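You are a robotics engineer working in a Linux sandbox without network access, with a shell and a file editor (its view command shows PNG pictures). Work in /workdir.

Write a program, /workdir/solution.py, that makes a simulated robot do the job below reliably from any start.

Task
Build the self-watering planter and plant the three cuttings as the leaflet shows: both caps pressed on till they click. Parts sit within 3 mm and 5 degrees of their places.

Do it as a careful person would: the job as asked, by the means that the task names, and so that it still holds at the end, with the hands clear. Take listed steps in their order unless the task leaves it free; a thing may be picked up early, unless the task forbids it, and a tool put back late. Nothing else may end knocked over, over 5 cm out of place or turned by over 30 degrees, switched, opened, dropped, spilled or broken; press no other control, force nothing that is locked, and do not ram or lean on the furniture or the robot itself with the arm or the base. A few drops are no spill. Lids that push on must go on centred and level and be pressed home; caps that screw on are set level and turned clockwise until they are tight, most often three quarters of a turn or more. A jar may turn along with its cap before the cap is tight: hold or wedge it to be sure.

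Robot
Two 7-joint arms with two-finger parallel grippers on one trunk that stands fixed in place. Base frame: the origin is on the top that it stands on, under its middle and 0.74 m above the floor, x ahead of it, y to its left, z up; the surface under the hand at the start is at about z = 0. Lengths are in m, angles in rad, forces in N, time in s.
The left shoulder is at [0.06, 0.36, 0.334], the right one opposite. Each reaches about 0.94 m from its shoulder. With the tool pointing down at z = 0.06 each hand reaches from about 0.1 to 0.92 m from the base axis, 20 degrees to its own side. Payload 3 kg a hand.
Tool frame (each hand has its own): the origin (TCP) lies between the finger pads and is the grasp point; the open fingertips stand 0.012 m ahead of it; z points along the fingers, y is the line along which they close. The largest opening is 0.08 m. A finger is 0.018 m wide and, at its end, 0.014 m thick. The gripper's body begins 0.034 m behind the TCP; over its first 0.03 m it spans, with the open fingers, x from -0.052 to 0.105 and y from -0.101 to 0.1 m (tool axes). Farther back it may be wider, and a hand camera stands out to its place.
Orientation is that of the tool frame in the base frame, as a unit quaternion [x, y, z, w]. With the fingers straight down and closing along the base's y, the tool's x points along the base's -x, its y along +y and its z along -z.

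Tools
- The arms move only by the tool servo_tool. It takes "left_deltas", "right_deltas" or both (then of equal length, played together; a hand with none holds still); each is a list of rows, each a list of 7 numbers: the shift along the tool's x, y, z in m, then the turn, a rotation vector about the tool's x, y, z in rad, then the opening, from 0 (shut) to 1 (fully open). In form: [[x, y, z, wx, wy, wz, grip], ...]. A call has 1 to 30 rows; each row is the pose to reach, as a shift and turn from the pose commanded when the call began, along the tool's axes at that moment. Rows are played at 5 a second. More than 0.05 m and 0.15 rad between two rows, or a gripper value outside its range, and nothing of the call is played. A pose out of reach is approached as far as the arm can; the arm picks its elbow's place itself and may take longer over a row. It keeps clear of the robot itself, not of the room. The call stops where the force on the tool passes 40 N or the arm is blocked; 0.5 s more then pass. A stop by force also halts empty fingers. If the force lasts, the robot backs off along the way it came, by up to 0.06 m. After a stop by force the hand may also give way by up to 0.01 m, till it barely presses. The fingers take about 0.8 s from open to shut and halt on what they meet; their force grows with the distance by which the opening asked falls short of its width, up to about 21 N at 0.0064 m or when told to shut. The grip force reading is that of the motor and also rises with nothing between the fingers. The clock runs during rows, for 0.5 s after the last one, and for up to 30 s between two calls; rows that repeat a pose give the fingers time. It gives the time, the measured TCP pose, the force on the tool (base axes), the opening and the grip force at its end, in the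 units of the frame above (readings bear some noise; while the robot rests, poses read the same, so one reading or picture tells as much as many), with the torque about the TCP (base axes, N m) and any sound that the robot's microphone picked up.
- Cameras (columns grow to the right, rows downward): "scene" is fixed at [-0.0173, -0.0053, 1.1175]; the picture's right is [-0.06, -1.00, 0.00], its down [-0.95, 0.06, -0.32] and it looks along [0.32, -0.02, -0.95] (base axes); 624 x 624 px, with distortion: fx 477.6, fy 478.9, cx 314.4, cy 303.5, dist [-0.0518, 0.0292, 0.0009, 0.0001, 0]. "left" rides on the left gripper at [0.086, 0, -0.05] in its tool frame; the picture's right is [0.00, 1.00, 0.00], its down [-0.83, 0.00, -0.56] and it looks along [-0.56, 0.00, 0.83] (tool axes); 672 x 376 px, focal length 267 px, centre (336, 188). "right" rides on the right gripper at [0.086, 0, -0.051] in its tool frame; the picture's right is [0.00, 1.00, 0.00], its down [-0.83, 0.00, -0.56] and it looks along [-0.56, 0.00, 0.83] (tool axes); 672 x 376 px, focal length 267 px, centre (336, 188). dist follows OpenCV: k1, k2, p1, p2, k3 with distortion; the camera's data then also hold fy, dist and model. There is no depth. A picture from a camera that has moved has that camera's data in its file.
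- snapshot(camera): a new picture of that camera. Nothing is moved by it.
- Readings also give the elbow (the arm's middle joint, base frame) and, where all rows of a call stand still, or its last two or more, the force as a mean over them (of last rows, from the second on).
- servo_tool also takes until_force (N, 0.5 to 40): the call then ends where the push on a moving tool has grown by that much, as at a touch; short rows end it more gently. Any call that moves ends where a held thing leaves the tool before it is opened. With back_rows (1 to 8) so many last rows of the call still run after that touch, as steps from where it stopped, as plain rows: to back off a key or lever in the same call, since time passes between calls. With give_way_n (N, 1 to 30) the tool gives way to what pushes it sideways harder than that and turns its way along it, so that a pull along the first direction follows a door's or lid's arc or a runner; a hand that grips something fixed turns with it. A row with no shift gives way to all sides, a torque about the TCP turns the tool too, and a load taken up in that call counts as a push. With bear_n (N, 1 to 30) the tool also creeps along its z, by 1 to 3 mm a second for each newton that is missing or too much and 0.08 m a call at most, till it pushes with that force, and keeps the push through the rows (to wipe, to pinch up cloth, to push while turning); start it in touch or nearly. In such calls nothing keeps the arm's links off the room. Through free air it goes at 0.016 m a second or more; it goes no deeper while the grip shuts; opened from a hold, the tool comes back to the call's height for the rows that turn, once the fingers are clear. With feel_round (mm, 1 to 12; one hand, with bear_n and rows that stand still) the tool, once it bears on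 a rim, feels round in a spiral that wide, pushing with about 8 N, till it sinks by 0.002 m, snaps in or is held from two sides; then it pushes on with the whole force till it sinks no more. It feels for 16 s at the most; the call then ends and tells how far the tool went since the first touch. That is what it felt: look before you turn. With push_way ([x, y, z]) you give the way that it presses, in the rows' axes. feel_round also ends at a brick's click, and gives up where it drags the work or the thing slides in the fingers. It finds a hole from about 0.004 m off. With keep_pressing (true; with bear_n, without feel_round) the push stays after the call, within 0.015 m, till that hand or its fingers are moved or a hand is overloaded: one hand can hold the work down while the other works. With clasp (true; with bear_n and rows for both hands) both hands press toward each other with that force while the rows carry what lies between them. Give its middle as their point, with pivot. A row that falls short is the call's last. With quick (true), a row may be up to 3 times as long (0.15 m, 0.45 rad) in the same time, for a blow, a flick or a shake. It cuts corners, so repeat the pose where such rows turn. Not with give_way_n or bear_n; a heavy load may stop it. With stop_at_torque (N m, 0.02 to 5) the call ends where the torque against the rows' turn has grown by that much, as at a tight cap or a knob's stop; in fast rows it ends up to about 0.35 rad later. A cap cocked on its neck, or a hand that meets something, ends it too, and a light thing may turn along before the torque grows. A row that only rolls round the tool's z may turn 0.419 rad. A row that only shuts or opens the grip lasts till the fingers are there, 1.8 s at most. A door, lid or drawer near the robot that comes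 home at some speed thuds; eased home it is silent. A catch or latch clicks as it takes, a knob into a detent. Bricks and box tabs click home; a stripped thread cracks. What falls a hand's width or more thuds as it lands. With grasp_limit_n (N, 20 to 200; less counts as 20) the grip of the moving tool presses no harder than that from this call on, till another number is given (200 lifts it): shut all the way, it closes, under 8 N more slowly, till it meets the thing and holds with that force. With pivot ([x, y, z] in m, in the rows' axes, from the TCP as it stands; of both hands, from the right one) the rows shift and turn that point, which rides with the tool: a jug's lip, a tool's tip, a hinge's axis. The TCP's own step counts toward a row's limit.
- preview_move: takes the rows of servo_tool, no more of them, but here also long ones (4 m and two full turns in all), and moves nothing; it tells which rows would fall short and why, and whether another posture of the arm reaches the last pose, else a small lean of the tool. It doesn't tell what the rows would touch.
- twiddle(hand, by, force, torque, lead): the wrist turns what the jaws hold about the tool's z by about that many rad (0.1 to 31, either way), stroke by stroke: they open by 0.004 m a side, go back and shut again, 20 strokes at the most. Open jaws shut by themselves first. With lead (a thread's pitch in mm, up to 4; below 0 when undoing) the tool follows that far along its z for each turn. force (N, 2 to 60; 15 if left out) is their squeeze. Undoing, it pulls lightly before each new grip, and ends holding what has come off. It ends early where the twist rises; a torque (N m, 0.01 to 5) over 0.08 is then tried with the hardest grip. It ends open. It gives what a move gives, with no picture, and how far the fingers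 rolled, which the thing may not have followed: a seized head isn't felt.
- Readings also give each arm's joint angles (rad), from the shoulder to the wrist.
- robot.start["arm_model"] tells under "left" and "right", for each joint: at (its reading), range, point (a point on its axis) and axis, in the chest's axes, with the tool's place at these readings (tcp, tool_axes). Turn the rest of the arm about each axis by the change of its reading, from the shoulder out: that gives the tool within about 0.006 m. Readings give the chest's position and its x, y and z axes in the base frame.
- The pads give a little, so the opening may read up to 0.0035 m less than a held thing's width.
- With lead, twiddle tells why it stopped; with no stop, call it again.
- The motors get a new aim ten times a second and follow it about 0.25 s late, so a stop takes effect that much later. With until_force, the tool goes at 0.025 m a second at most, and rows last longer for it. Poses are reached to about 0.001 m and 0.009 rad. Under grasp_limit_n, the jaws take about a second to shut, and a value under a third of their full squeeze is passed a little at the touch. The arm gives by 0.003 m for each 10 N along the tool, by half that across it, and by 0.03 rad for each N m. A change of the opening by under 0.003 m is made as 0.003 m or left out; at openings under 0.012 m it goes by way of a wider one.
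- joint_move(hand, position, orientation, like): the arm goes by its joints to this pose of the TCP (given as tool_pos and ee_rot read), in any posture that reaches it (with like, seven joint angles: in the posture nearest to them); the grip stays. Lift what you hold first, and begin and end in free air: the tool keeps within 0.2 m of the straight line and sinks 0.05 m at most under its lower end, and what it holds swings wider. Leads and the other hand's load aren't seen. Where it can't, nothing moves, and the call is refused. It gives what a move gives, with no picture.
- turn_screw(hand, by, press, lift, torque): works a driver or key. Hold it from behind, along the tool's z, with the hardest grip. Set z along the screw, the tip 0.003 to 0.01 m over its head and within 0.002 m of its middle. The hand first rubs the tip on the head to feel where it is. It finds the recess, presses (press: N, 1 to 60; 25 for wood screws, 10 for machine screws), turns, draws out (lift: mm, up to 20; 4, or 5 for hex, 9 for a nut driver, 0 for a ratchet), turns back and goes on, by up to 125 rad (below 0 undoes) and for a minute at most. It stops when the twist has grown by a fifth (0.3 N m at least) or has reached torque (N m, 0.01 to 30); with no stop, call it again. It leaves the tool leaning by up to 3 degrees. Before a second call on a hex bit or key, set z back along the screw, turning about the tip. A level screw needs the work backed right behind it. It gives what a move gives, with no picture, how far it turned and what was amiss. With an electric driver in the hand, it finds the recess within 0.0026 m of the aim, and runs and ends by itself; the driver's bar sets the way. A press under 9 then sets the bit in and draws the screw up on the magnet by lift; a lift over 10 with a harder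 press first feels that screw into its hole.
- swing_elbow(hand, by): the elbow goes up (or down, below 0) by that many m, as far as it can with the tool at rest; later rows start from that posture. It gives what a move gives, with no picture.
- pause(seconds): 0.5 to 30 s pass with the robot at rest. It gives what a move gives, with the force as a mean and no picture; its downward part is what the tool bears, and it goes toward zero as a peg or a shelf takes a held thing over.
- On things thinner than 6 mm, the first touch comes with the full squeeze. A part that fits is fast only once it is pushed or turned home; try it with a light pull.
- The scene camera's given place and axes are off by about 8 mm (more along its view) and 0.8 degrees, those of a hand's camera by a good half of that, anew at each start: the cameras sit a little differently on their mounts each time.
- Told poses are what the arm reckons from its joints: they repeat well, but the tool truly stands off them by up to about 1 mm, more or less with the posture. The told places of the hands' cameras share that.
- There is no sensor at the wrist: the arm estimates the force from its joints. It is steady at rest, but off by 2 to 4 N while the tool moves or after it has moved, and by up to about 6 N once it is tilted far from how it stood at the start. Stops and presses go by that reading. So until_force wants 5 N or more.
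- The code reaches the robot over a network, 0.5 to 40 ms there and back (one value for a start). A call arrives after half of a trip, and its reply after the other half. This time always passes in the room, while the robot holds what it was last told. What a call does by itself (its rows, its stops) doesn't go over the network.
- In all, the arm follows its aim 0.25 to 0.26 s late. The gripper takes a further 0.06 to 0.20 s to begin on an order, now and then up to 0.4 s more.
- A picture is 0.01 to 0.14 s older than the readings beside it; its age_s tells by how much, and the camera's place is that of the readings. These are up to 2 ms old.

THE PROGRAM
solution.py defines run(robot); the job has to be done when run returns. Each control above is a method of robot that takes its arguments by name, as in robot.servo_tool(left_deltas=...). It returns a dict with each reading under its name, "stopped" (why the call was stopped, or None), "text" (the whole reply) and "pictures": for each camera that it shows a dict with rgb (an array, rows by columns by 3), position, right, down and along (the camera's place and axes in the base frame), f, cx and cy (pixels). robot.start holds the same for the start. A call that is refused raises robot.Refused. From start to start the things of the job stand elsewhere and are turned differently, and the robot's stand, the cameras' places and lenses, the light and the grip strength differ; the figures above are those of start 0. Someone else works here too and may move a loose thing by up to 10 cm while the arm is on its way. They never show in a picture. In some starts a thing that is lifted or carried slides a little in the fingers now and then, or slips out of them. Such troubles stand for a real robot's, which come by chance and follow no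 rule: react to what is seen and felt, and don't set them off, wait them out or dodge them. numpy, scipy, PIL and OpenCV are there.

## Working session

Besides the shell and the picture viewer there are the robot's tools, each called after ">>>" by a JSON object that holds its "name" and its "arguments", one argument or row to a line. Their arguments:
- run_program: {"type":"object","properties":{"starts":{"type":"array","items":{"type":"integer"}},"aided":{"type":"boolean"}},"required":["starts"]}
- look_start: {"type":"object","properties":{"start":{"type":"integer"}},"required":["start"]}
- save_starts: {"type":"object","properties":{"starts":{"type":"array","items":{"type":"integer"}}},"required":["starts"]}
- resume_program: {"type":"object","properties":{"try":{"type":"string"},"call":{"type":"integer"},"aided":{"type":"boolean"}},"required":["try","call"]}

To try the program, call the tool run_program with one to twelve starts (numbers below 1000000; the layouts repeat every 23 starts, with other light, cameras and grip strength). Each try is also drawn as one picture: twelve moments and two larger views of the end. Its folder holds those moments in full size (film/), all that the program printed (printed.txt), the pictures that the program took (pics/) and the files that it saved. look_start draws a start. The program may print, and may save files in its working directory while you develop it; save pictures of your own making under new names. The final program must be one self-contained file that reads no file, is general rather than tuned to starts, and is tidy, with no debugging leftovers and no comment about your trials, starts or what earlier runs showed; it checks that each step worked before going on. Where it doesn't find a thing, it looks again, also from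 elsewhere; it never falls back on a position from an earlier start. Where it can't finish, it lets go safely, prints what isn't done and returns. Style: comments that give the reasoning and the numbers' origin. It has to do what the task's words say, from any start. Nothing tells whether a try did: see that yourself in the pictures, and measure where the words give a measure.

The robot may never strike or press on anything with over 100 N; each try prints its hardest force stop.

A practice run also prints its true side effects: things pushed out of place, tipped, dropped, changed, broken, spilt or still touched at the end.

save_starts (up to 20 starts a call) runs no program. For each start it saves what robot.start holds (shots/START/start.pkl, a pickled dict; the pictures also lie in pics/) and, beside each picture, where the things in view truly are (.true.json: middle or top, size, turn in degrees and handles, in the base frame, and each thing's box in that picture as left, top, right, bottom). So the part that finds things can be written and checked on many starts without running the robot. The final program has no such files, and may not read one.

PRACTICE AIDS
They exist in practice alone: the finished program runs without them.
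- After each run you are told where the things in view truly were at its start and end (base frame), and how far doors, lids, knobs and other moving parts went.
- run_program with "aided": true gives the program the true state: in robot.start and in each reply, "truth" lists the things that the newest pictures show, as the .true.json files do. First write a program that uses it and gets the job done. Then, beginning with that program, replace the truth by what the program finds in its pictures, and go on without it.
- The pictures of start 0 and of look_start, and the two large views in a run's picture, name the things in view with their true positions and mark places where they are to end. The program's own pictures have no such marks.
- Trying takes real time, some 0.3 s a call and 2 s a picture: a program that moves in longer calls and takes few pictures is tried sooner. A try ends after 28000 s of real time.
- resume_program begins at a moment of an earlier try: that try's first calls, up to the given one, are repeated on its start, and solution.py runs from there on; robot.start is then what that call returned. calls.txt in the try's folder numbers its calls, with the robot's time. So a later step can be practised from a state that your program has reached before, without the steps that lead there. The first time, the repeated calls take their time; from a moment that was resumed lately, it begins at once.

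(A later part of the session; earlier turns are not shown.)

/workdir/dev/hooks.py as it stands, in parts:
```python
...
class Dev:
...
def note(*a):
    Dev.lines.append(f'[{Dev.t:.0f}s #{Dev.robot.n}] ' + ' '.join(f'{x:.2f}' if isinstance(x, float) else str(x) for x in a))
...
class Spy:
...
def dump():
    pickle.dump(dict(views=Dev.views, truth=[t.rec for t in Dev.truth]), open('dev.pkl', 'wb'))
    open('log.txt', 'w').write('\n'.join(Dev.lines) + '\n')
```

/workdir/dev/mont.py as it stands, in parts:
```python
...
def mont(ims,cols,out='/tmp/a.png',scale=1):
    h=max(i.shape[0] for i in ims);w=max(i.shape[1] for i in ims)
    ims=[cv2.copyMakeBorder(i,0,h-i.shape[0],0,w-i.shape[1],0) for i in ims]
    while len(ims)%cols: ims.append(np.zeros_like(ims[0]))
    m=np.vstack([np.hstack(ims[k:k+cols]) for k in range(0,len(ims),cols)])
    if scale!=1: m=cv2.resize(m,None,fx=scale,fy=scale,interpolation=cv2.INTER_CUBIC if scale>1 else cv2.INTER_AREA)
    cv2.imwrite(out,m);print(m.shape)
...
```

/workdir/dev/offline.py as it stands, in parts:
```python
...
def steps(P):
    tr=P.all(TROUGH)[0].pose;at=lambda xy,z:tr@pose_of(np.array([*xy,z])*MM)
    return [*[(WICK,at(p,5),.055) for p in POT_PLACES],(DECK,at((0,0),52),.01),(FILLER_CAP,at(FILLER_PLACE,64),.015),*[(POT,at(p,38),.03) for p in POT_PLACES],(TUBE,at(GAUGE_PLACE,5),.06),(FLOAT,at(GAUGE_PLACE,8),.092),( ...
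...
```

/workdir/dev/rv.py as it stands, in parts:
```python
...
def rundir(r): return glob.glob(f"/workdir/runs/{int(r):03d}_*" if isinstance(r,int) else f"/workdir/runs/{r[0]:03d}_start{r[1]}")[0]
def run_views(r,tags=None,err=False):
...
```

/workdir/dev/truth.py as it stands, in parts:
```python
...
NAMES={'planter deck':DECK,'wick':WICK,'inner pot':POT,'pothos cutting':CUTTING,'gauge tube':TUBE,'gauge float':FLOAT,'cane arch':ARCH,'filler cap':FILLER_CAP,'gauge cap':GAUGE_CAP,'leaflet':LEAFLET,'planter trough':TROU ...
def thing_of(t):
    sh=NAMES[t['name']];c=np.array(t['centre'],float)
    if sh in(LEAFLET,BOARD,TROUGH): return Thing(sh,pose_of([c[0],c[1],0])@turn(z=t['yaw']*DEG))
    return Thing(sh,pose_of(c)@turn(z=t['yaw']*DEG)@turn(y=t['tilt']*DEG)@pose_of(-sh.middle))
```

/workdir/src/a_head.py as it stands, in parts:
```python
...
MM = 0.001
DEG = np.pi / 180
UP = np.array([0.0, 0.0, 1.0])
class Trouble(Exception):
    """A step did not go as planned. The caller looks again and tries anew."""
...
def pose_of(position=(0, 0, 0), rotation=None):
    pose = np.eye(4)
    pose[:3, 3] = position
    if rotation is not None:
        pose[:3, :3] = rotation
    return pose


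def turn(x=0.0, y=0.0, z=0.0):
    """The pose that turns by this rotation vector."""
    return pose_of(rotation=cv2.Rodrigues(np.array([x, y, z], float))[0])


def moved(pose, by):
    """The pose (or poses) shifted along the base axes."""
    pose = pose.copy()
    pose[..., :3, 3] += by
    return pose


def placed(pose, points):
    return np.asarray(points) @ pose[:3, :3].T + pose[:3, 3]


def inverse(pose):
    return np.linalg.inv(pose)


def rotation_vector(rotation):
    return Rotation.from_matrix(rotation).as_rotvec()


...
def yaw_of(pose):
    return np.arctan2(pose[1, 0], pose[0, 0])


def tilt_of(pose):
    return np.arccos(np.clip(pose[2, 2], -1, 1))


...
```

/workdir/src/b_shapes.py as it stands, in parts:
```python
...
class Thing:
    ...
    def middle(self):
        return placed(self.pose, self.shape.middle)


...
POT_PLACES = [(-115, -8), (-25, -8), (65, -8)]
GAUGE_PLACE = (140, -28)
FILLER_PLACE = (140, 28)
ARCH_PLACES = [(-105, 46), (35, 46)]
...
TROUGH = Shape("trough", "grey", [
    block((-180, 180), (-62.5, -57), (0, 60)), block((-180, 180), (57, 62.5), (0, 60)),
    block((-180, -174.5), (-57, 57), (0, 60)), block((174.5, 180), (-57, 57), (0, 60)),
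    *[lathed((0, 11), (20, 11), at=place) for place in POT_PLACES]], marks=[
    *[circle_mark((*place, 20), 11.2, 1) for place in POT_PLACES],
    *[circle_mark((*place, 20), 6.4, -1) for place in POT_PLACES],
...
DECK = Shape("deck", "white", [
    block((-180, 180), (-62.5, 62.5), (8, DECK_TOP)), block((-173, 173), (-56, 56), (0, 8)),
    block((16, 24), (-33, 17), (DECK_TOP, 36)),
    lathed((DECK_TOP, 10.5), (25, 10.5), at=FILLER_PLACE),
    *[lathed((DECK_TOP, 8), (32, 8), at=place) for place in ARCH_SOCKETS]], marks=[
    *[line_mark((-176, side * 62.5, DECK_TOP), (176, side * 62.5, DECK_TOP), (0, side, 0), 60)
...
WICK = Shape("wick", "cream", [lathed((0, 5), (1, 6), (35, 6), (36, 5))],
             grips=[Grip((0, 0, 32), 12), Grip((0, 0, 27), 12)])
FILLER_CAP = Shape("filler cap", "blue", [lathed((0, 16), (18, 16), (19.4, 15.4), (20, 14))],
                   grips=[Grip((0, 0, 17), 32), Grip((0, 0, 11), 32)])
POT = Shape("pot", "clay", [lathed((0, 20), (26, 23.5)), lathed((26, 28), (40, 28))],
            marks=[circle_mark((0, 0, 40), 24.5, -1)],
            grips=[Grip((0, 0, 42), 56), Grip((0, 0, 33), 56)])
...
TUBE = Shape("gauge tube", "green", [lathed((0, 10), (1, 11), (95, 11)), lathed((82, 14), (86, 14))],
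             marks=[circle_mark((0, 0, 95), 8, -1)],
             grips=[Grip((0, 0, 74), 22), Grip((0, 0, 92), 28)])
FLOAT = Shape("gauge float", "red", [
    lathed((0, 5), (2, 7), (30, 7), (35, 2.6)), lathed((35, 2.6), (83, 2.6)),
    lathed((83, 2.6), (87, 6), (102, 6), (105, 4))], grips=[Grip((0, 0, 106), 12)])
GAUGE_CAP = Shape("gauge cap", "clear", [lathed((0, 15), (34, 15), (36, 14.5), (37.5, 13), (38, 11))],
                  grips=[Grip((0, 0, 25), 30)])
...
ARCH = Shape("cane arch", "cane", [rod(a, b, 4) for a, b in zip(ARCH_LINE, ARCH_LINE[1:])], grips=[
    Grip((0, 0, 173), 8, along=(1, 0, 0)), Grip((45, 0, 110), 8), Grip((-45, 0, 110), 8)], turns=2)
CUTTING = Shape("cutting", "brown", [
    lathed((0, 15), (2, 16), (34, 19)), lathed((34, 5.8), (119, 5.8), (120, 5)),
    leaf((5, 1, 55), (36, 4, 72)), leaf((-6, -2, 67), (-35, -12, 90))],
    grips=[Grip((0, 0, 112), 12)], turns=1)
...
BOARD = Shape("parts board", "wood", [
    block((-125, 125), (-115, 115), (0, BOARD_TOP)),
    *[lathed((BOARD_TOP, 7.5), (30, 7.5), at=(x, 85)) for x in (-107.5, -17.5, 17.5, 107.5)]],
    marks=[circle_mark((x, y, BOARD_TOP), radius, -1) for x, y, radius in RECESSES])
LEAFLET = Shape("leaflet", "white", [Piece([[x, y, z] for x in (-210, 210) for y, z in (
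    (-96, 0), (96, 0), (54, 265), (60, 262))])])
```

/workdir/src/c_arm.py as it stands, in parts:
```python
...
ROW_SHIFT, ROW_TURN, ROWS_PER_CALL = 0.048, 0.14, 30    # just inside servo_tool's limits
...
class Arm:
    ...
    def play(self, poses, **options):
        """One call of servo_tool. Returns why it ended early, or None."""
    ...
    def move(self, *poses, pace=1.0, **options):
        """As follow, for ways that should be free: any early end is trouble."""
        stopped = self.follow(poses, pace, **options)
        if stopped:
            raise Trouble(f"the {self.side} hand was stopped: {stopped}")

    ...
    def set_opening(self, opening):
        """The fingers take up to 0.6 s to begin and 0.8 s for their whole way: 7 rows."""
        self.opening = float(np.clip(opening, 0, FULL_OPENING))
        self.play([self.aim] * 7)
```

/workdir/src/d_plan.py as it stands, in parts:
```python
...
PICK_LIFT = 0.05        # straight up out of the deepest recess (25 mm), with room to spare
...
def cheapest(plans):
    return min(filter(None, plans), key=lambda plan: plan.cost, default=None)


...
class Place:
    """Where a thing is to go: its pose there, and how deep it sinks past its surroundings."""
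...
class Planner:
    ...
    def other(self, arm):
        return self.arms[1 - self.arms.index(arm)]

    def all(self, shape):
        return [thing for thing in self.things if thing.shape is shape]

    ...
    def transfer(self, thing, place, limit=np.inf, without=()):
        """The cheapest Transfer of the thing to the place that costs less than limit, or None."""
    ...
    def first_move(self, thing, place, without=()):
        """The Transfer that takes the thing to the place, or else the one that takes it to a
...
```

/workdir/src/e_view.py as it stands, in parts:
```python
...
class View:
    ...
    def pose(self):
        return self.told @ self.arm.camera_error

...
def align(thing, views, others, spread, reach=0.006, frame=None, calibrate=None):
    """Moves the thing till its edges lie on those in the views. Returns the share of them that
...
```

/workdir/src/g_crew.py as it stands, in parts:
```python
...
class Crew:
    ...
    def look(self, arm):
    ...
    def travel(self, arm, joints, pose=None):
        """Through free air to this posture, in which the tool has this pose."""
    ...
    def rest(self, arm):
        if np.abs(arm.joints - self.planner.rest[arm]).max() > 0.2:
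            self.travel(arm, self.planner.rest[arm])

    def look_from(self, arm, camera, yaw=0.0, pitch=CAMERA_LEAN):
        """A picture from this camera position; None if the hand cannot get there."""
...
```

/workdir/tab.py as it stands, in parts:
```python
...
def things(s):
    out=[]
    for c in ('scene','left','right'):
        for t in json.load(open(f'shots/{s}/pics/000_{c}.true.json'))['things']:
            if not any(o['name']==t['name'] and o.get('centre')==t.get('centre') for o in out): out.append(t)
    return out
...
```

```bash
cd /workdir; for f in dev/hooks.py dev/truth.py dev/r_survey.py dev/rv.py dev/oldviews.py dev/offline.py dev/why.py dev/load.py dev/mont.py build py tab.py; do echo "#### $f"; cat $f; done; ls runs; ls runs/012_start13 runs/012_start13/pics
```

```text
#### dev/hooks.py


# ---- dev hooks
import pickle, time, traceback
np.set_printoptions(suppress=True, precision=1, linewidth=170)
class Dev:
    truth = []; views = []; lines = []; robot = None; tag = ''; last = None; t = 0
def note(*a):
    Dev.lines.append(f'[{Dev.t:.0f}s #{Dev.robot.n}] ' + ' '.join(f'{x:.2f}' if isinstance(x, float) else str(x) for x in a))
def absorb(reply):
    for t in reply.get('truth') or []:
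        if t['name'] in NAMES:
            n = thing_of(t); n.rec = t
            Dev.truth = [o for o in Dev.truth if not (o.shape is n.shape and np.linalg.norm(o.middle - n.middle) < .012)] + [n]
class Spy:
    def __init__(s, r): s.r = r; s.start = r.start; s.Refused = r.Refused; s.n = 0; Dev.robot = s; absorb(r.start)
    def __getattr__(s, name):
        def call(**k):
            s.n += 1
            try: o = getattr(s.r, name)(**k)
            except s.r.Refused as e:
                note('REFUSED', name, str(e)[:160]); raise
            Dev.t = o.get('time_s', Dev.t)
            if name == 'snapshot': Dev.last = o; absorb(o)
            if o.get('stopped') and 'until_force' not in k: note('STOP', name, o['stopped'][:140])
            if name != 'preview_move' and 'out of reach' in o['text']: note('SHORT', o['text'][o['text'].index('out of reach') - 60:][:200].replace('\n', ' '))
            if o.get('sound'): note('SOUND', o['sound'])
            return o
        return call
_view_init = View.__init__
def _spy_view(self, arm, picture, balls, held=None):
    _view_init(self, arm, picture, balls, held)
    self.n = Dev.robot.n; self.truth = Dev.last.get('truth')
    Dev.views.append(dict(n=self.n, side=arm.side, pic={k: v for k, v in picture.items() if k != 'rgb'}, pose=arm.pose.copy(), width=arm.width, balls=balls.astype(np.float32), truth=self.truth, tag=Dev.tag,
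                          held=held and held.shape.name, hold=arm.hold.copy(), mount=arm.mount.copy(), err=arm.camera_error.copy(), things=[(t.shape.name, t.pose.copy(), t.fitted, t.held) for t in getattr(Dev, 'things', lambda: [])()]))
View.__init__ = _spy_view
def dump():
    pickle.dump(dict(views=Dev.views, truth=[t.rec for t in Dev.truth]), open('dev.pkl', 'wb'))
    open('log.txt', 'w').write('\n'.join(Dev.lines) + '\n')
#### dev/truth.py
# truth records -> Things (needs the solution's names in its globals)
NAMES={'planter deck':DECK,'wick':WICK,'inner pot':POT,'pothos cutting':CUTTING,'gauge tube':TUBE,'gauge float':FLOAT,'cane arch':ARCH,'filler cap':FILLER_CAP,'gauge cap':GAUGE_CAP,'leaflet':LEAFLET,'planter trough':TROUGH,'parts board':BOARD}
def thing_of(t):
    sh=NAMES[t['name']];c=np.array(t['centre'],float)
    if sh in(LEAFLET,BOARD,TROUGH): return Thing(sh,pose_of([c[0],c[1],0])@turn(z=t['yaw']*DEG))
    return Thing(sh,pose_of(c)@turn(z=t['yaw']*DEG)@turn(y=t['tilt']*DEG)@pose_of(-sh.middle))
#### dev/r_survey.py
def run(robot):
    c = Crew(Spy(robot)); P = c.planner
    try:
        for a in c.arms: a.move(moved(a.aim, [0, 0, max(0.01, .4 - a.aim[2, 3])]))
        for a in c.arms:
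            sg = np.sign(a.base[1]); Dev.tag = 'survey'
            for x, y in [(.47, .38), (.47, .12), (.33, .12), (.33, .38)]: c.look_from(a, [x, sg * y, .45], 0, (20 if x > .4 else 34) * DEG) or note('no view', x, y)
            T = [t for t in Dev.truth if t.shape is TROUGH]
            if not T: note('no trough in truth'); A = [t for t in Dev.truth if t.shape is ARCH]; yt = round((np.mean([t.middle[1] for t in A]) + .345) / .1) * .1; tc = np.array([.295, yt, 0])
            else: tc = T[0].pose[:3, 3]; yt = tc[1]
            P.table = np.array([[-.1, yt - .645], [.727, yt + .665]]); P.fence = P.table + [[-.35, -.15], [.025, .15]]
            if abs(P.table[int(sg > 0), 1]) > .6:
                for x in (.33, .47): c.look_from(a, [x, sg * min(.64, abs(P.table[int(sg > 0), 1]) - .08), .45], 0, (20 if x > .4 else 34) * DEG) or note('no outer view', x)
            Dev.tag = 'calib'
            for d, yaw, pitch in [([0, 0, .32], 0, 34), ([-.1, -.05 * sg, .3], 0, 8), ([.0, -.13 * sg, .3], 50 * sg, 15), ([.0, .13 * sg, .3], -50 * sg, 15), ([.09, 0, .33], 0, 50)]:
                c.look_from(a, tc + d, yaw * DEG, pitch * DEG) or note('no calib view', a.side, d)
    except Exception: note(traceback.format_exc())
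    dump(); print(len(Dev.lines), len(Dev.views), len(Dev.truth))
#### dev/rv.py
# load the views of a run
from load import *
from mont import *
from oldviews import draw,ortho
exec(open('/workdir/dev/truth.py').read())
SH={s.name:s for s in NAMES.values()}
class FA:
    def __init__(s,side): s.side=side;s.camera_error=np.eye(4);s.width=.08;s.pose=np.eye(4);s.hold=np.eye(4);s.mount=pose_of([.0863,.0003,-.0506],np.array([[0,1,0],[-.8261,0,-.5635],[-.5635,0,.8261]]).T)
def rundir(r): return glob.glob(f"/workdir/runs/{int(r):03d}_*" if isinstance(r,int) else f"/workdir/runs/{r[0]:03d}_start{r[1]}")[0]
def run_views(r,tags=None,err=False):
    D=rundir(r);d=pickle.load(open(D+'/dev.pkl','rb'));A={s:FA(s) for s in('left','right')};V=[]
    F=sorted((f for f in glob.glob(D+'/pics/*.png') if not os.path.basename(f).startswith('000') and 'scene' not in f),key=lambda f:int(os.path.basename(f).split('_')[0]))[-len(d['views']):]
    for e,f in zip(d['views'],F):
        if tags and not any(t in e['tag'] for t in tags): continue
        a=A[e['side']];a.width=e['width'];a.hold=e['hold'];a.mount=e.get('mount',a.mount)
        if err: a.camera_error=e['err']
        pic=dict(e['pic'],rgb=cv2.imread(f)[...,::-1].copy())
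        v=View(a,pic,e['balls'],e['held'] and Thing(SH[e['held']],np.eye(4)));v.e=e;v.tag=e['tag'];v.n=e['n'];V.append(v)
        v.things=[]
        for n,p,f,h in e['things']: t=Thing(SH[n],p);t.fitted=f;t.held=h;v.things.append(t)
    return V,A,[thing_of(t) for t in d['truth']]
#### dev/oldviews.py
from load import *
from mont import *
class FakeArm:
    def __init__(s): s.camera_error=np.eye(4);s.width=.08;s.pose=np.eye(4);s.hold=np.eye(4);s.mount=pose_of([.0863,.0003,-.0506],np.array([[0,1,0],[-.8261,0,-.5635],[-.5635,0,.8261]]).T)
def old(fn,arm):
    d=pickle.load(open(fn,'rb'));arm.pose=pose_of(d['p'],d['R']) if 'p' in d else d['pose'];v=View(arm,d['pic'],np.array([[0,0,-5,.01]]));v.truth=d.get('truth');return v
def draw(v,things,sc=3,box=None,others=(),g=.8):
    im=cv2.resize(np.clip(255*(v.rgb[...,::-1]/255.)**g,0,255).astype(np.uint8),None,fx=sc,fy=sc,interpolation=cv2.INTER_CUBIC);U=[]
    for t in things:
        P,N,B=v.edges_of(t,list(others))
        for u,n in zip((v.pixels(P)+.5)*sc-.5,N):
            cv2.circle(im,tuple(int(round(a)) for a in u),0 if sc<5 else 1,(0,0,255),-1);U.append(u)
    if box=='auto' and U:
        U=np.array(U);a=(U.min(0)-12*sc).clip(0).astype(int);b=(U.max(0)+12*sc).astype(int);return im[a[1]:b[1],a[0]:b[0]]
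    return im if box in(None,'auto') else im[box[1]*sc:box[3]*sc,box[0]*sc:box[2]*sc]
def ortho(v,pose,z,xs,ys,res=.0004):
    X,Y=np.meshgrid(np.arange(xs[0],xs[1],res),np.arange(ys[1],ys[0],-res));P=placed(pose,np.dstack([X,Y,0*X+z]))
    return v.sample(v.rgb,v.pixels(P))[...,::-1].copy()
#### dev/offline.py
from load import *
exec(open('/workdir/dev/truth.py').read())
sys.path.insert(0,'/workdir');import tab
class FR: pass
def world(s):
    T=[]
    for k in (s,s+23,s+46):
        if os.path.exists(f'shots/{k}'):
            for t in tab.things(k):
                n=thing_of(t)
                if not any(o.shape is n.shape and np.linalg.norm(o.middle-n.middle)<.01 for o in T): T.append(n)
    has=lambda sh:[t for t in T if t.shape is sh]
    A=has(ARCH)
    if not has(BOARD):
        p=A[0].pose.copy();p[:3,3]=(A[0].pose[:3,3]+A[1].pose[:3,3])/2*[1,1,0];T.append(Thing(BOARD,p@pose_of([0,-.085,0])))
    yt=round((has(BOARD)[0].pose[1,3]+.345)/.1)*.1
    if not has(TROUGH): T.append(Thing(TROUGH,pose_of([.245 if s==9 else .295,yt,0])@turn(z=-90*DEG)))
    if not has(LEAFLET): T.append(Thing(LEAFLET,pose_of([.665,yt-.03,0])@turn(z=-90*DEG)))
    r=FR();r.start=pickle.load(open(f'shots/{s}/start.pkl','rb'))
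    arms=[Arm(r,'left'),Arm(r,'right')];P=Planner(arms);P.things=T
    P.table=np.array([[-.1,yt-.645],[.727 if s==9 else .777,yt+.665]]);P.fence=P.table+[[-.35,-.15],[.025,.15]]
    for a in arms:a.joints=P.rest[a]
    return P
def steps(P):
    tr=P.all(TROUGH)[0].pose;at=lambda xy,z:tr@pose_of(np.array([*xy,z])*MM)
    return [*[(WICK,at(p,5),.055) for p in POT_PLACES],(DECK,at((0,0),52),.01),(FILLER_CAP,at(FILLER_PLACE,64),.015),*[(POT,at(p,38),.03) for p in POT_PLACES],(TUBE,at(GAUGE_PLACE,5),.06),(FLOAT,at(GAUGE_PLACE,8),.092),(GAUGE_CAP,at(GAUGE_PLACE,91),.025),*[(ARCH,at(p,64),.02) for p in ARCH_PLACES],*[(CUTTING,at(p,42),.036) for p in POT_PLACES]]
def pit(w): return round(np.degrees(np.arctan2(w.goal[2,0],-w.goal[2,2])))
if __name__=='__main__':
  for s in map(int,sys.argv[1:]):
    P=world(s);out=[];t0=time.time()
    for sh,pose,depth in steps(P):
        for n in range(3):
            c=[t for t in P.all(sh) if not t.fitted]
            if not c: out.append(sh.name[-4:]+'?');break
            place=Place(pose,depth,sh.turns);t1=time.time()
            m=cheapest(P.transfer(t,place,3.5) for t in c) or cheapest(P.first_move(t,place) for t in c)
            if not m: out.append(f'\n  !!NO {sh.name} {(c[0].middle*1e3).round()} {time.time()-t1:.0f}s\n');c[0].pose=pose;c[0].fitted=True;break
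            a=m.arm;o=P.other(a);o.joints=P.rest[o];a.opening=m.pick.opening
            r1=P.route(a,m.pick.gate_joints);a.joints=m.pick.gate_joints;m.thing.held=True;a.opening=m.grip.width
            r2=P.route(a,m.put.gate_joints,placed(inverse(m.pick.goal)@m.thing.pose,sh.skin[::len(sh.skin)//200+1]));a.joints=m.put.gate_joints;m.thing.held=False
            out.append(f"{sh.name.split()[-1][:3]}{'' if m.place is place else '*'}:{a.side[0]}{pit(m.pick)}/{pit(m.put)}={m.cost:.1f}"+('' if r1 is not None else ' !R1')+('' if r2 is not None else ' !R2'))
            m.thing.pose=m.place.pose
            if m.place is place: m.thing.fitted=True;break
    print(s,f'{time.time()-t0:.0f}s',' '.join(out),flush=True)
#### dev/why.py
from offline import *
COL='tipA tipB rootA rootB body back cam stalk handle links self'.split()
def why(P,t,n=4):
    R=P.room();rows=[]
    for a in P.arms:
      for p in PITCHES:
        G=P.grip_poses(t.pose,t.shape.grips[0],p)
        for sw in (0,.5,-.5,1,-1):
          q,ok=a.posture(G,sw);g=P.gaps(a,q,t.shape.grips[0].width+.012,R)-LEAST_GAPS;sl=a.slack(q)-LEAST_SLACK
          q2,ok2=a.solve(moved(G,PICK_LIFT*UP)@pose_of([0,0,-.06]),q,15);g2=P.gaps(a,q2,t.shape.grips[0].width+.012,R)-LEAST_GAPS;sl2=a.slack(q2)-LEAST_SLACK
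          for k in np.flatnonzero(ok):
            m=np.r_[g[k],sl[k]*.2,g2[k],sl2[k]*.2 if ok2[k] else np.full(7,-.05)];j=m.argmin();names=COL+[f'j{i+1}' for i in range(7)];names=names+['gate_'+x for x in names]
            rows.append((m[j],a.side,round(p/DEG),round(np.degrees(np.arctan2(-G[k,0,1],G[k,1,1]))),sw,names[j],[(names[i],round(m[i]*1e3)) for i in np.argsort(m)[1:3]]))
    rows.sort(key=lambda r:-r[0]);seen=set()
    for r in rows:
        if r[1:4] not in seen and len(seen)<n: seen.add(r[1:4]);print('  ',round(r[0]*1e3,1),*r[1:])
if __name__=='__main__':
  for a in sys.argv[1:]:
    s,x,y=map(int,a.split(','));P=world(s);t=min(P.things,key=lambda t:np.linalg.norm(t.middle[:2]-np.array([x,y])*MM));print(a,t.shape.name,[(o.shape.name,*(o.middle[:2]*1e3).round().astype(int).tolist()) for o in P.things if o is not t and np.linalg.norm(o.middle-t.middle)<.13+o.shape.radius*.7]);why(P,t)
#### dev/load.py
import glob,pickle,sys,os,time
for _f in sorted(glob.glob('/workdir/src/*.py')): exec(compile(open(_f).read(),_f,'exec'))
np.set_printoptions(suppress=True,precision=2,linewidth=170)
#### dev/mont.py
import cv2,numpy as np,sys
def mont(ims,cols,out='/tmp/a.png',scale=1):
    h=max(i.shape[0] for i in ims);w=max(i.shape[1] for i in ims)
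    ims=[cv2.copyMakeBorder(i,0,h-i.shape[0],0,w-i.shape[1],0) for i in ims]
    while len(ims)%cols: ims.append(np.zeros_like(ims[0]))
    m=np.vstack([np.hstack(ims[k:k+cols]) for k in range(0,len(ims),cols)])
    if scale!=1: m=cv2.resize(m,None,fx=scale,fy=scale,interpolation=cv2.INTER_CUBIC if scale>1 else cv2.INTER_AREA)
    cv2.imwrite(out,m);print(m.shape)
def bright(i,g=1.5): return np.clip(255*(i/255.)**(1/g),0,255).astype(np.uint8)
#### build
#!/bin/bash
# ./build            final solution.py
# ./build dev/x.py   sources + dev hooks + that runner
cd /workdir
if [ -z "$1" ]; then cat src/*.py | sed '/# DEV$/d' > solution.py; else cat src/*.py dev/truth.py dev/hooks.py "$@" > solution.py; fi
python3 -c "import ast;ast.parse(open('solution.py').read())" && wc -l solution.py
#### py
#!/bin/bash
PYTHONPATH=$PYTHONPATH:/workdir/dev exec python3 "$@"
#### tab.py
import json,pickle,glob,numpy as np
def things(s):
    out=[]
    for c in ('scene','left','right'):
        for t in json.load(open(f'shots/{s}/pics/000_{c}.true.json'))['things']:
            if not any(o['name']==t['name'] and o.get('centre')==t.get('centre') for o in out): out.append(t)
    return out
if __name__=='__main__':
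  names={}
  for s in list(range(26))+[46,47]:
    T=things(s)
    for t in T: names.setdefault(t['name'],[]).append((s,t))
  for n,L in names.items():
    print('==',n,len(L),{tuple(t['size']) for s,t in L},{t['tilt'] for s,t in L},{tuple(t['foot_top_z']) for s,t in L}, {k for s,t in L for k in t})
    print('  '+' '.join(f"{s}:({t['centre'][0]*1000:.0f},{t['centre'][1]*1000:.0f},{t['yaw']:.0f}{'T' if t['tilt'] else ''})" for s,t in L if s<26))
002_start1
004_start0
005_start0
006_start2
007_start8
008_start8
009_start1
010_start1
011_start0
011_start10
011_start11
011_start12
011_start2
011_start3
011_start4
011_start5
011_start6
011_start7
011_start8
011_start9
012_start13
012_start14
012_start15
012_start16
012_start17
012_start18
012_start19
012_start20
012_start21
012_start22
012_start9
runs/012_start13:
calls.txt
dev.pkl
film
film.png
log.txt
pics
printed.txt
solution.py

runs/012_start13/pics:
000_left.json
000_left.png
000_right.json
000_right.png
000_scene.json
000_scene.png
006_left.json
006_left.png
008_left.json
008_left.png
013_left.json
013_left.png
018_left.json
018_left.png
023_left.json
023_left.png
025_left.json
025_left.png
030_left.json
030_left.png
035_left.json
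035_left.png
037_left.json
037_left.png
042_left.json
042_left.png
044_left.json
044_left.png
051_right.json
051_right.png
053_right.json
053_right.png
055_right.json
055_right.png
060_right.json
060_right.png
065_right.json
065_right.png
067_right.json
067_right.png
070_right.json
070_right.png
072_right.json
072_right.png
075_right.json
075_right.png
```

View /workdir/start0/pics/000_scene.png

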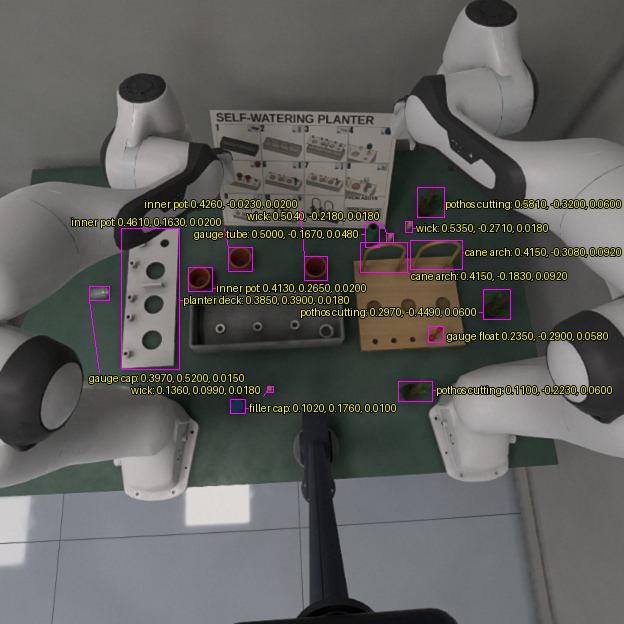

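```bash
cd /workdir; cat > dev/layouts.py <<'EOF'
# merged truth per layout
from rv import *
sys.path.insert(0,'/workdir');import tab
RUN={s:((10,1) if s==1 else (12,s) if s==9 or s>12 else (11,s)) for s in range(23)}
def recs(s):
    T=list(pickle.load(open(rundir(RUN[s])+'/dev.pkl','rb'))['truth'])
    for k in (s,s+23,s+46):
        if os.path.exists(f'/workdir/shots/{k}'):
            for t in tab.things(k):
                if t['name'] in NAMES and not any(o['name']==t['name'] and np.linalg.norm(np.subtract(o['centre'],t['centre']))<.012 for o in T): T.append(t)
    return T
if __name__=='__main__':
    from collections import Counter
    want={'planter deck':1,'wick':3,'inner pot':3,'pothos cutting':3,'gauge tube':1,'gauge float':1,'cane arch':2,'filler cap':1,'gauge cap':1,'leaflet':1,'planter trough':1,'parts board':1}
    for s in range(23):
        T=recs(s);c=Counter(t['name'] for t in T)
        print(s,len(T),{k:c[k]-v for k,v in want.items() if c[k]!=v},[(t['name'],t['tilt']) for t in T if t['tilt']>2 and t['name']!='gauge cap'])
EOF
./py dev/layouts.py; cat runs/012_start13/pics/006_left.json | head -c 600; ls runs/012_start13/pics | wc -l
```

```text
0 19 {} []
1 19 {} []
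2 17 {'planter trough': -1, 'parts board': -1} []
3 19 {} []
4 16 {'leaflet': -1, 'planter trough': -1, 'parts board': -1} []
5 19 {} []
6 18 {'parts board': -1} []
7 19 {} []
8 19 {} []
9 19 {} []
10 17 {'planter trough': -1, 'parts board': -1} []
11 16 {'leaflet': -1, 'planter trough': -1, 'parts board': -1} []
12 16 {'leaflet': -1, 'planter trough': -1, 'parts board': -1} [('wick', 40)]
13 16 {'leaflet': -1, 'planter trough': -1, 'parts board': -1} []
14 19 {} []
15 17 {'leaflet': -1, 'planter trough': -1} []
16 16 {'leaflet': -1, 'planter trough': -1, 'parts board': -1} []
17 19 {} []
18 16 {'leaflet': -1, 'planter trough': -1, 'parts board': -1} []
19 16 {'leaflet': -1, 'planter trough': -1, 'parts board': -1} []
20 17 {'leaflet': -1, 'parts board': -1} []
21 18 {'parts board': -1} []
22 18 {'leaflet': -1} [('wick', 90)]
{"position": [0.4696, 0.3796, 0.4503], "right": [0.0014, 1.0, 0.0028], "down": [0.9695, -0.0021, 0.2448], "along": [0.2448, 0.0025, -0.9695], "f": 267.3, "cx": 336.0, "cy": 188.0, "age_s": 0.047}46
```

```bash
cd /workdir; cat > /tmp/m.py <<'EOF'
from layouts import *
V,A,T=run_views(RUN[int(sys.argv[1])],['survey'])
mont([v.rgb[...,::-1] for v in V],3,'/tmp/a.png',1)
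EOF
./py /tmp/m.py 14
```

```text
(1504, 2016, 3)
```

View /tmp/a.png

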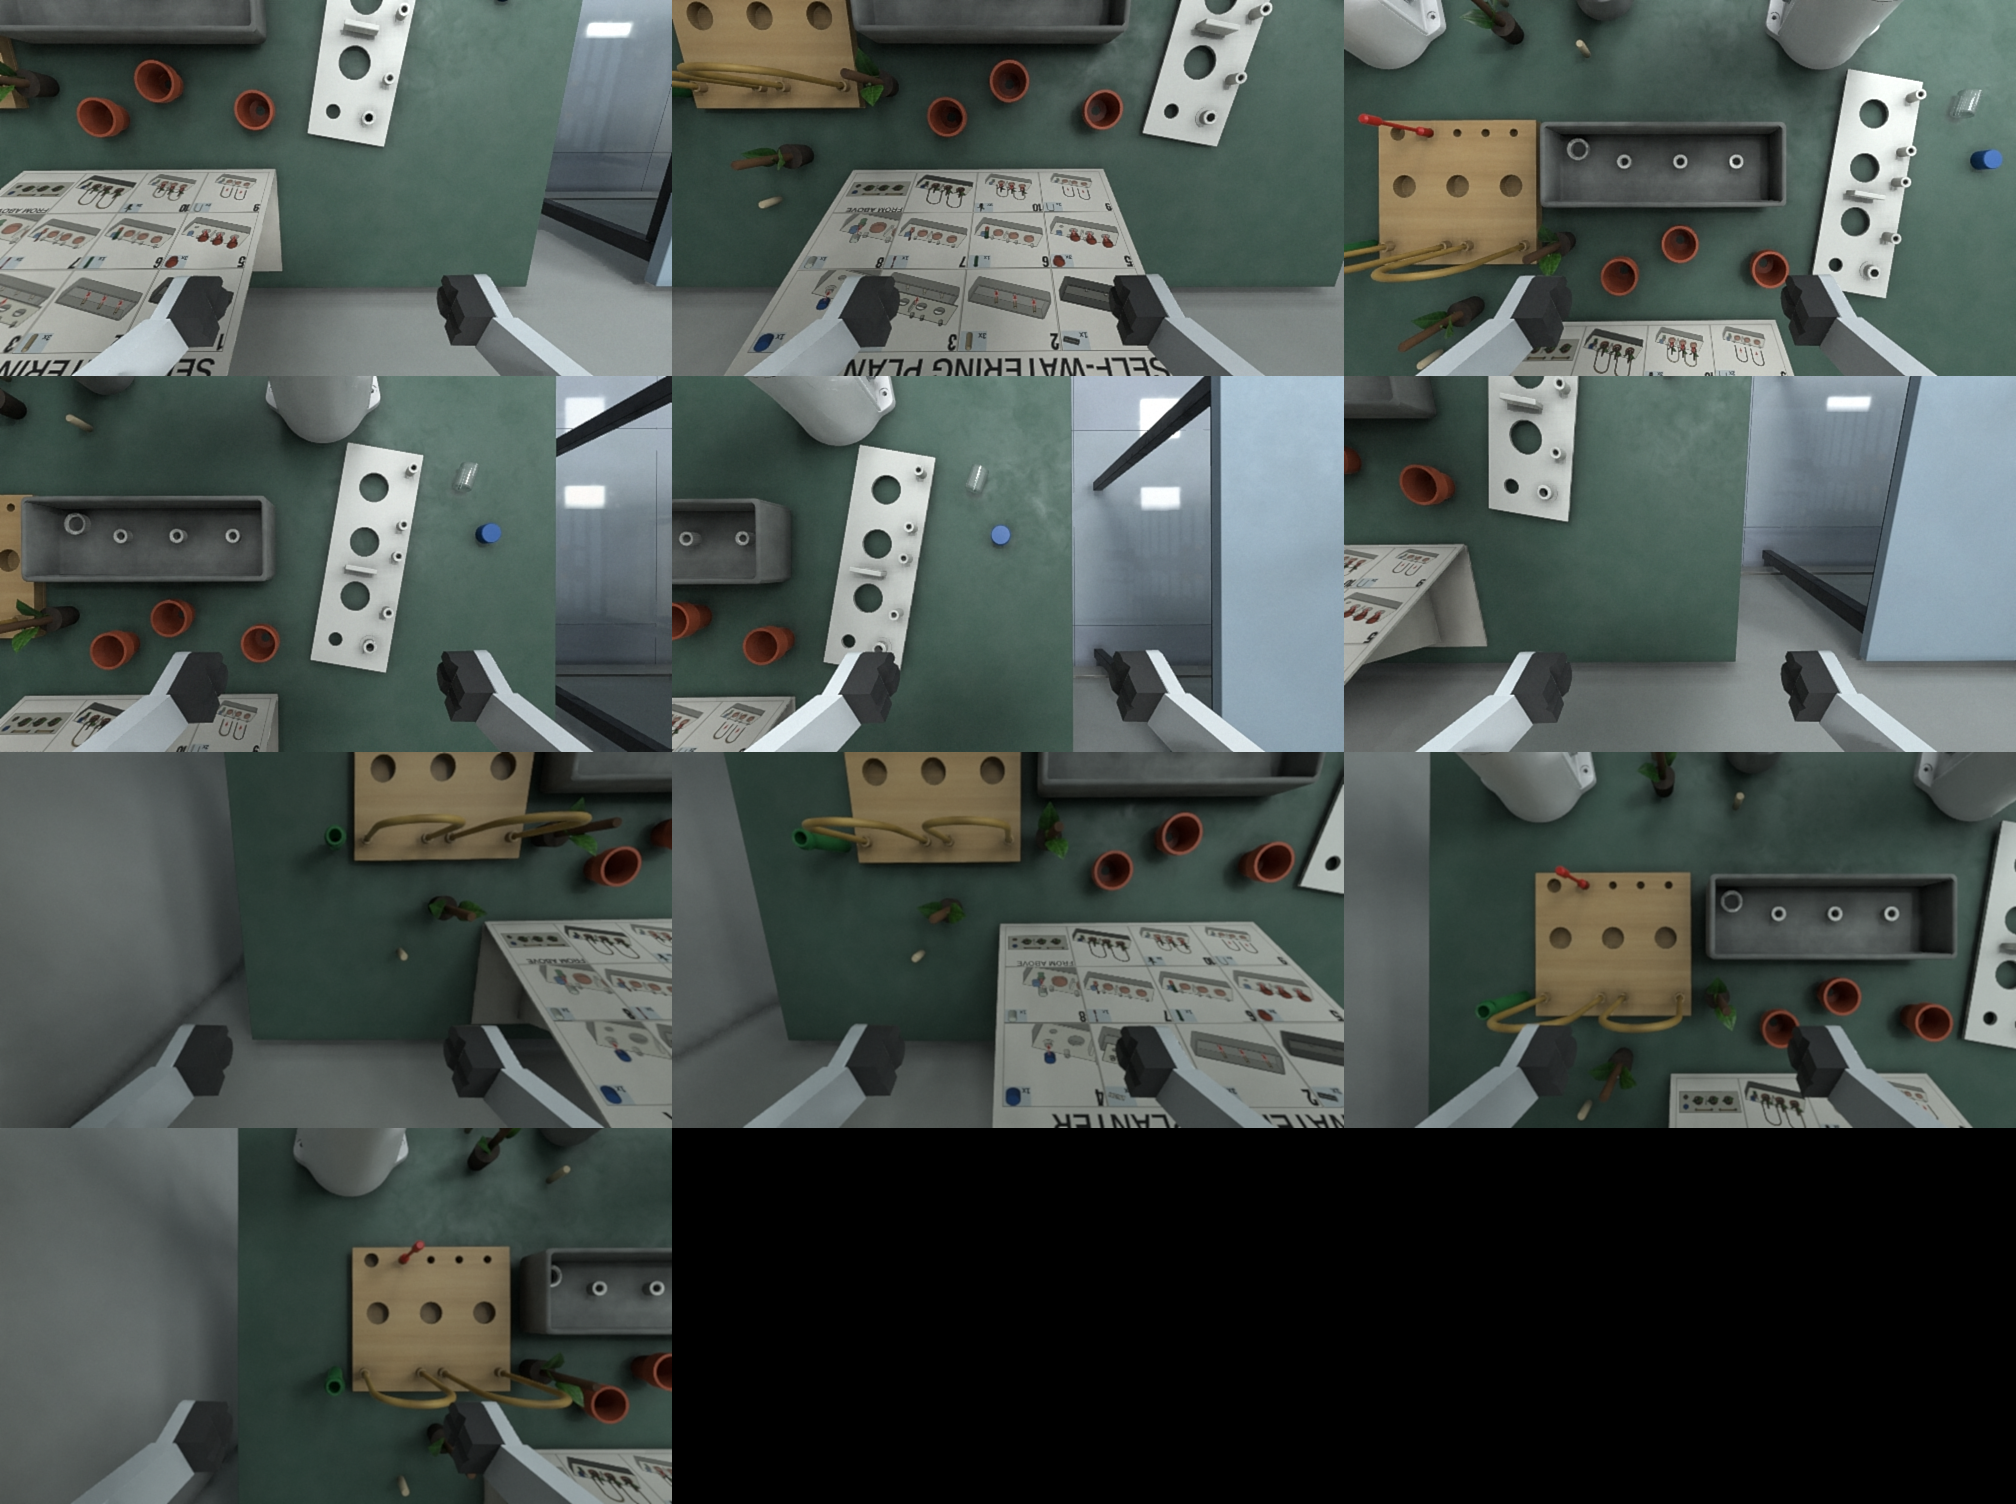

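```bash
cd /workdir; cat > src/h_job.py <<'EOF'


# ----------------------------------------------------------------------------- the job

class Step:
    """One part's place: on the thing of shape base, at this point (mm) of its frame. From where
    the part first meets its hole or neck it sinks by sink; from above all round it, by depth."""

    def __init__(self, shape, base, at, sink, depth=None):
        self.shape, self.base, self.at = shape, base, np.array(at) * MM
        self.sink, self.depth = sink * MM, (depth or sink) * MM


STEPS = [
    *[Step(WICK, TROUGH, (*place, 5), sink=15, depth=55) for place in POT_PLACES],
    Step(DECK, TROUGH, (0, 0, 52), sink=8),
    Step(FILLER_CAP, DECK, (*FILLER_PLACE, 12), sink=13),
    *[Step(POT, DECK, (*place, -14), sink=26) for place in POT_PLACES],
    Step(TUBE, DECK, (*GAUGE_PLACE, -47), sink=59),
    Step(FLOAT, TUBE, (0, 0, 3), sink=92),
    Step(GAUGE_CAP, TUBE, (0, 0, 86), sink=9, depth=25),
    *[Step(ARCH, DECK, (*place, 12), sink=20) for place in ARCH_PLACES],
    *[Step(CUTTING, DECK, (*place, -10), sink=36) for place in POT_PLACES]]
CAPS = (FILLER_CAP, GAUGE_CAP)
TOUCH = 6       # N; the force reading strays by up to 4 N while the tool moves


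class Builder(Crew):
    """Carries out the steps."""

    def others(self, thing):
        return [other for other in self.planner.things if other is not thing and not other.held]

    def measure(self, thing, views, shift):
        """Fits a thing that rests where it is to the views: it may have slid by about shift, and
        turned accordingly. Returns whether it was found there; if not, it is left as it was."""
        before = thing.pose
        spin = shift / max(thing.shape.extent, 0.02) * bool(thing.shape.turns or tilt_of(before) > 0.2)
        support, count = align(thing, views, self.others(thing), [shift, shift, 0, 0, 0, spin], 1.5 * shift)
        note('  measure', thing.shape.name, support, count, (thing.pose - before)[:3, 3] / MM, 'err', Dev.err(thing))  # DEV
        if support < 0.45 or count < 20:
            thing.pose = before
        return thing.pose is not before

    def measure_hold(self, arm, view, slide):
        """Fits the held thing to the view. Between the flat pads it can only slide along them and
        turn about the line along which they close."""
        thing = self.load[arm]
        thing.pose = view.tool @ arm.hold
        spread = [slide, 0.0004, slide, 0.006, 15 * slide, 0.006]
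        support, count = align(thing, [view], self.others(thing), spread, 2 * slide, frame=view.tool)
        change = inverse(view.tool) @ thing.pose @ inverse(arm.hold)  # DEV
        note('  hold', support, count, change[:3, 3] / MM, rotation_vector(change[:3, :3]) / DEG, 'err', Dev.err(thing))  # DEV
        if support >= 0.45 and count >= 20:
            arm.hold = inverse(view.tool) @ thing.pose
        thing.pose = view.tool @ arm.hold
        return support >= 0.45 and count >= 20

    def lower(self, arm, by, stride, force=TOUCH):
        """Straight down, by stride a row, till the tool is pushed with force. True if it was."""
        count = int(np.ceil(by / stride))
        poses = [moved(arm.aim, -by * k / count * UP) for k in range(1, count + 1)]
        for first in range(0, count, ROWS_PER_CALL):
            if arm.play(poses[first:first + ROWS_PER_CALL], until_force=force):
                return True
        return False

    def pick(self, plan):
        arm, thing, way = plan.arm, plan.thing, plan.pick
        self.rest(self.planner.other(arm))
        arm.set_opening(way.opening)
        self.travel(arm, way.gate_joints, way.gate)
        hold = inverse(way.goal) @ thing.pose
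        Dev.tag = 'pick ' + thing.shape.name  # DEV
        self.measure(thing, [self.look(arm)], 0.003)
        arm.move(moved(thing.pose @ inverse(hold), PICK_LIFT * UP))
        if not self.measure(thing, [self.look(arm)], 0.002):
            raise Trouble(f"the {thing.shape.name} is not where it was")
        goal = thing.pose @ inverse(hold)
        arm.move(moved(goal, PICK_LIFT * UP))
        if self.lower(arm, PICK_LIFT, 0.004, force=8):
            raise Trouble(f"the fingers met something on their way to the {thing.shape.name}")
        arm.set_opening(0)
        note('  width', arm.width / MM)  # DEV
        if not -0.005 < arm.width - plan.grip.width < 0.003:
            raise Trouble(f"the fingers did not close on the {thing.shape.name}")
        # Closing has drawn the grip's point into the middle between the pads.
        hold = inverse(arm.pose) @ thing.pose
        arm.hold = moved(hold, [0, -placed(hold, plan.grip.point)[1], 0])
        thing.held, self.load[arm] = True, thing
        arm.move(moved(arm.aim, PICK_LIFT * UP), pace=0.2)
        Dev.tag = 'lifted ' + thing.shape.name  # DEV
        self.measure_hold(arm, self.look(arm), 0.002)
        arm.move(way.gate, pace=0.5)

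    def put(self, plan, step=None):
        arm, thing, way = plan.arm, plan.thing, plan.put
        base = step and self.planner.all(step.base)[0]
        sink = step.sink if step else 0
        self.travel(arm, way.gate_joints, way.gate)
        arm.move(way.above, pace=0.5)
        planned = way.goal @ arm.hold

        def goal():
            seat = base.pose @ pose_of(step.at) if step else plan.place.pose
            if thing.shape.turns:
                seat = min((seat @ turn(z=yaw) for yaw in plan.place.yaws),
                           key=lambda pose: np.abs(pose - planned).sum())
                return seat @ inverse(arm.hold)
            # A round thing is only set upright, by the least turn.
            now = way.goal @ arm.hold
            return pose_of(seat[:3, 3]) @ turn(*np.cross(now[:3, 2], UP)) @ pose_of(rotation=now[:3, :3]) @ inverse(arm.hold)

        Dev.tag = 'hover ' + thing.shape.name  # DEV
        for slide, height in ((0.003, sink + 0.008), (0.001, sink + 0.003)):
            view = self.look(arm)
            self.measure_hold(arm, view, slide)
            if base:
                self.measure(base, [view], 0.001)
            aim = goal()
            arm.move(moved(aim, arm.pose[2, 3] * UP - aim[2, 3] * UP), moved(aim, height * UP), pace=0.15)
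        self.look(arm)  # DEV
        touched = self.lower(arm, 0.006, 0.001) or self.lower(arm, sink + 0.002, 0.0015)
        note('  fed', touched, (arm.pose - aim)[:3, 3] / MM, arm.force)  # DEV
        if sink and arm.pose[2, 3] - aim[2, 3] > sink - 0.003:
            arm.play([arm.aim] * 3, bear_n=8, feel_round=3, push_way=(-arm.aim[2, :3]).tolist())
            note('  felt', (arm.pose - aim)[:3, 3] / MM, arm.force, arm.reply['text'][:300])  # DEV
        if thing.shape in CAPS:
            Dev.tag = 'precap'; self.look(arm)  # DEV
            for force in (10, 20, 28):
                arm.play([arm.aim] * 12, bear_n=force, push_way=(-arm.aim[2, :3]).tolist())
                note('  pressed', force, (arm.pose - aim)[:3, 3] / MM, arm.force, arm.reply['text'][-200:])  # DEV
                if 'click' in arm.reply['text']: break
        Dev.tag = 'seated ' + thing.shape.name  # DEV
        self.measure_hold(arm, self.look(arm), 0.001)
        arm.set_opening(way.opening)
        thing.held, self.load[arm] = False, None
        thing.pose = aim @ arm.hold
        arm.move(moved(arm.aim, (way.above[2, 3] - arm.aim[2, 3]) * UP), pace=0.3)
        Dev.tag = 'left ' + thing.shape.name  # DEV
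        self.measure(thing, [self.look(arm)], 0.001)
        note('  TRUE', Dev.rec(thing))  # DEV
        arm.move(way.gate)

    def fit(self, step):
        planner = self.planner
        while True:
            place = Place(planner.all(step.base)[0].pose @ pose_of(step.at), step.depth, step.shape.turns)
            loose = [thing for thing in planner.all(step.shape) if not thing.fitted]
            plan = (cheapest(planner.transfer(thing, place, 3.5) for thing in loose)
                    or cheapest(planner.first_move(thing, place) for thing in loose))
            if not plan:
                raise Trouble(f"no grip for the {step.shape.name}")
            note('PLAN', step.shape.name, plan.arm.side, plan.thing.middle / MM, Dev.pit(plan.pick), Dev.pit(plan.put), plan.cost, plan.place is place)  # DEV
            self.pick(plan)
            self.put(plan, step if plan.place is place else None)
            if plan.place is place:
                plan.thing.fitted = True
                return
EOF
cat >> dev/hooks.py <<'EOF'
def _near(thing):
    c = [thing_of(t) for t in (Dev.last.get('truth') or []) if NAMES.get(t['name']) is thing.shape]; r = [t for t in (Dev.last.get('truth') or []) if NAMES.get(t['name']) is thing.shape]
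    if not c: return None, None
    k = int(np.argmin([np.linalg.norm(t.middle - thing.middle) for t in c])); return c[k], r[k]
def _err(thing):
    t, r = _near(thing)
    return None if t is None else f"{(thing.middle - t.middle) / MM} tilt {tilt_of(thing.pose) / DEG:.1f}/{r['tilt']}" + (f" yaw {yaw_of(thing.pose) / DEG:.1f}/{r['yaw']}" if thing.shape.turns else '')
def _rec(thing):
    t, r = _near(thing)
    return r and (r['centre'], r['foot_top_z'], r['tilt'], r['yaw'])
Dev.err = _err; Dev.rec = _rec
Dev.pit = lambda w: f"p{np.degrees(np.arctan2(np.hypot(*w.goal[:2, 2]) * np.sign(w.goal[2, 0]), -w.goal[2, 2])):.0f}y{np.degrees(np.arctan2(-w.goal[0, 1], w.goal[1, 1])):.0f}"
EOF
cat > dev/r_aided.py <<'EOF'
def run(robot):
    c = Builder(Spy(robot)); P = c.planner; Dev.things = lambda: P.things
    try:
        for a in c.arms: a.move(moved(a.aim, [0, 0, max(0.01, .4 - a.aim[2, 3])]))
        A = [t for t in Dev.truth if t.shape is ARCH]; yt = round((np.mean([t.middle[1] for t in A]) + .345) / .1) * .1
        P.table = np.array([[-.1, yt - .645], [.727, yt + .665]]); P.fence = P.table + [[-.35, -.15], [.025, .15]]
        tc = np.array([.295, yt, 0]); V = {}
        for a in c.arms:
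            sg = np.sign(a.base[1]); Dev.tag = 'survey'
            for x, y in [(.47, .38), (.33, .12), (.33, .38)]: c.look_from(a, [x, sg * y, .45], 0, (20 if x > .4 else 34) * DEG)
            Dev.tag = 'calib'
            V[a] = [c.look_from(a, tc + d, yaw * DEG, pitch * DEG) for d, yaw, pitch in [([0, 0, .32], 0, 34), ([-.1, -.05 * sg, .3], 0, 8), ([.0, -.13 * sg, .3], 50 * sg, 15), ([.0, .13 * sg, .3], -50 * sg, 15), ([.09, 0, .33], 0, 50)]]
        P.things = [Thing(t.shape, t.pose) for t in Dev.truth]
        if not P.all(BOARD):
            A = P.all(ARCH); p = A[0].pose.copy(); p[:3, 3] = (A[0].pose[:3, 3] + A[1].pose[:3, 3]) / 2 * [1, 1, 0]; P.things.append(Thing(BOARD, p @ pose_of([0, -.085, 0])))
        if not P.all(TROUGH): P.things.append(Thing(TROUGH, pose_of(tc) @ turn(z=-90 * DEG)))
        if not P.all(LEAFLET): P.things.append(Thing(LEAFLET, pose_of([.665, yt - .03, 0]) @ turn(z=-90 * DEG)))
        P.table[1, 0] = .777; P.fence[1, 0] = .8
        tr = P.all(TROUGH)[0]
        for a in c.arms:
            for reach in (.008, .003): r = align(tr, list(filter(None, V[a])), c.others(tr), [.003, .003, 0, 0, 0, .02], reach, calibrate=a)
            note('calib', a.side, r, a.camera_error[:3, 3] / MM, tr.pose[:3, 3] / MM)
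        for step in STEPS: c.fit(step)
        for a in c.arms: c.rest(a)
    except Exception: note(traceback.format_exc())
    dump(); print(Dev.lines[-1][-600:])
EOF
./build dev/r_aided.py
```

```text
1292 solution.py
```

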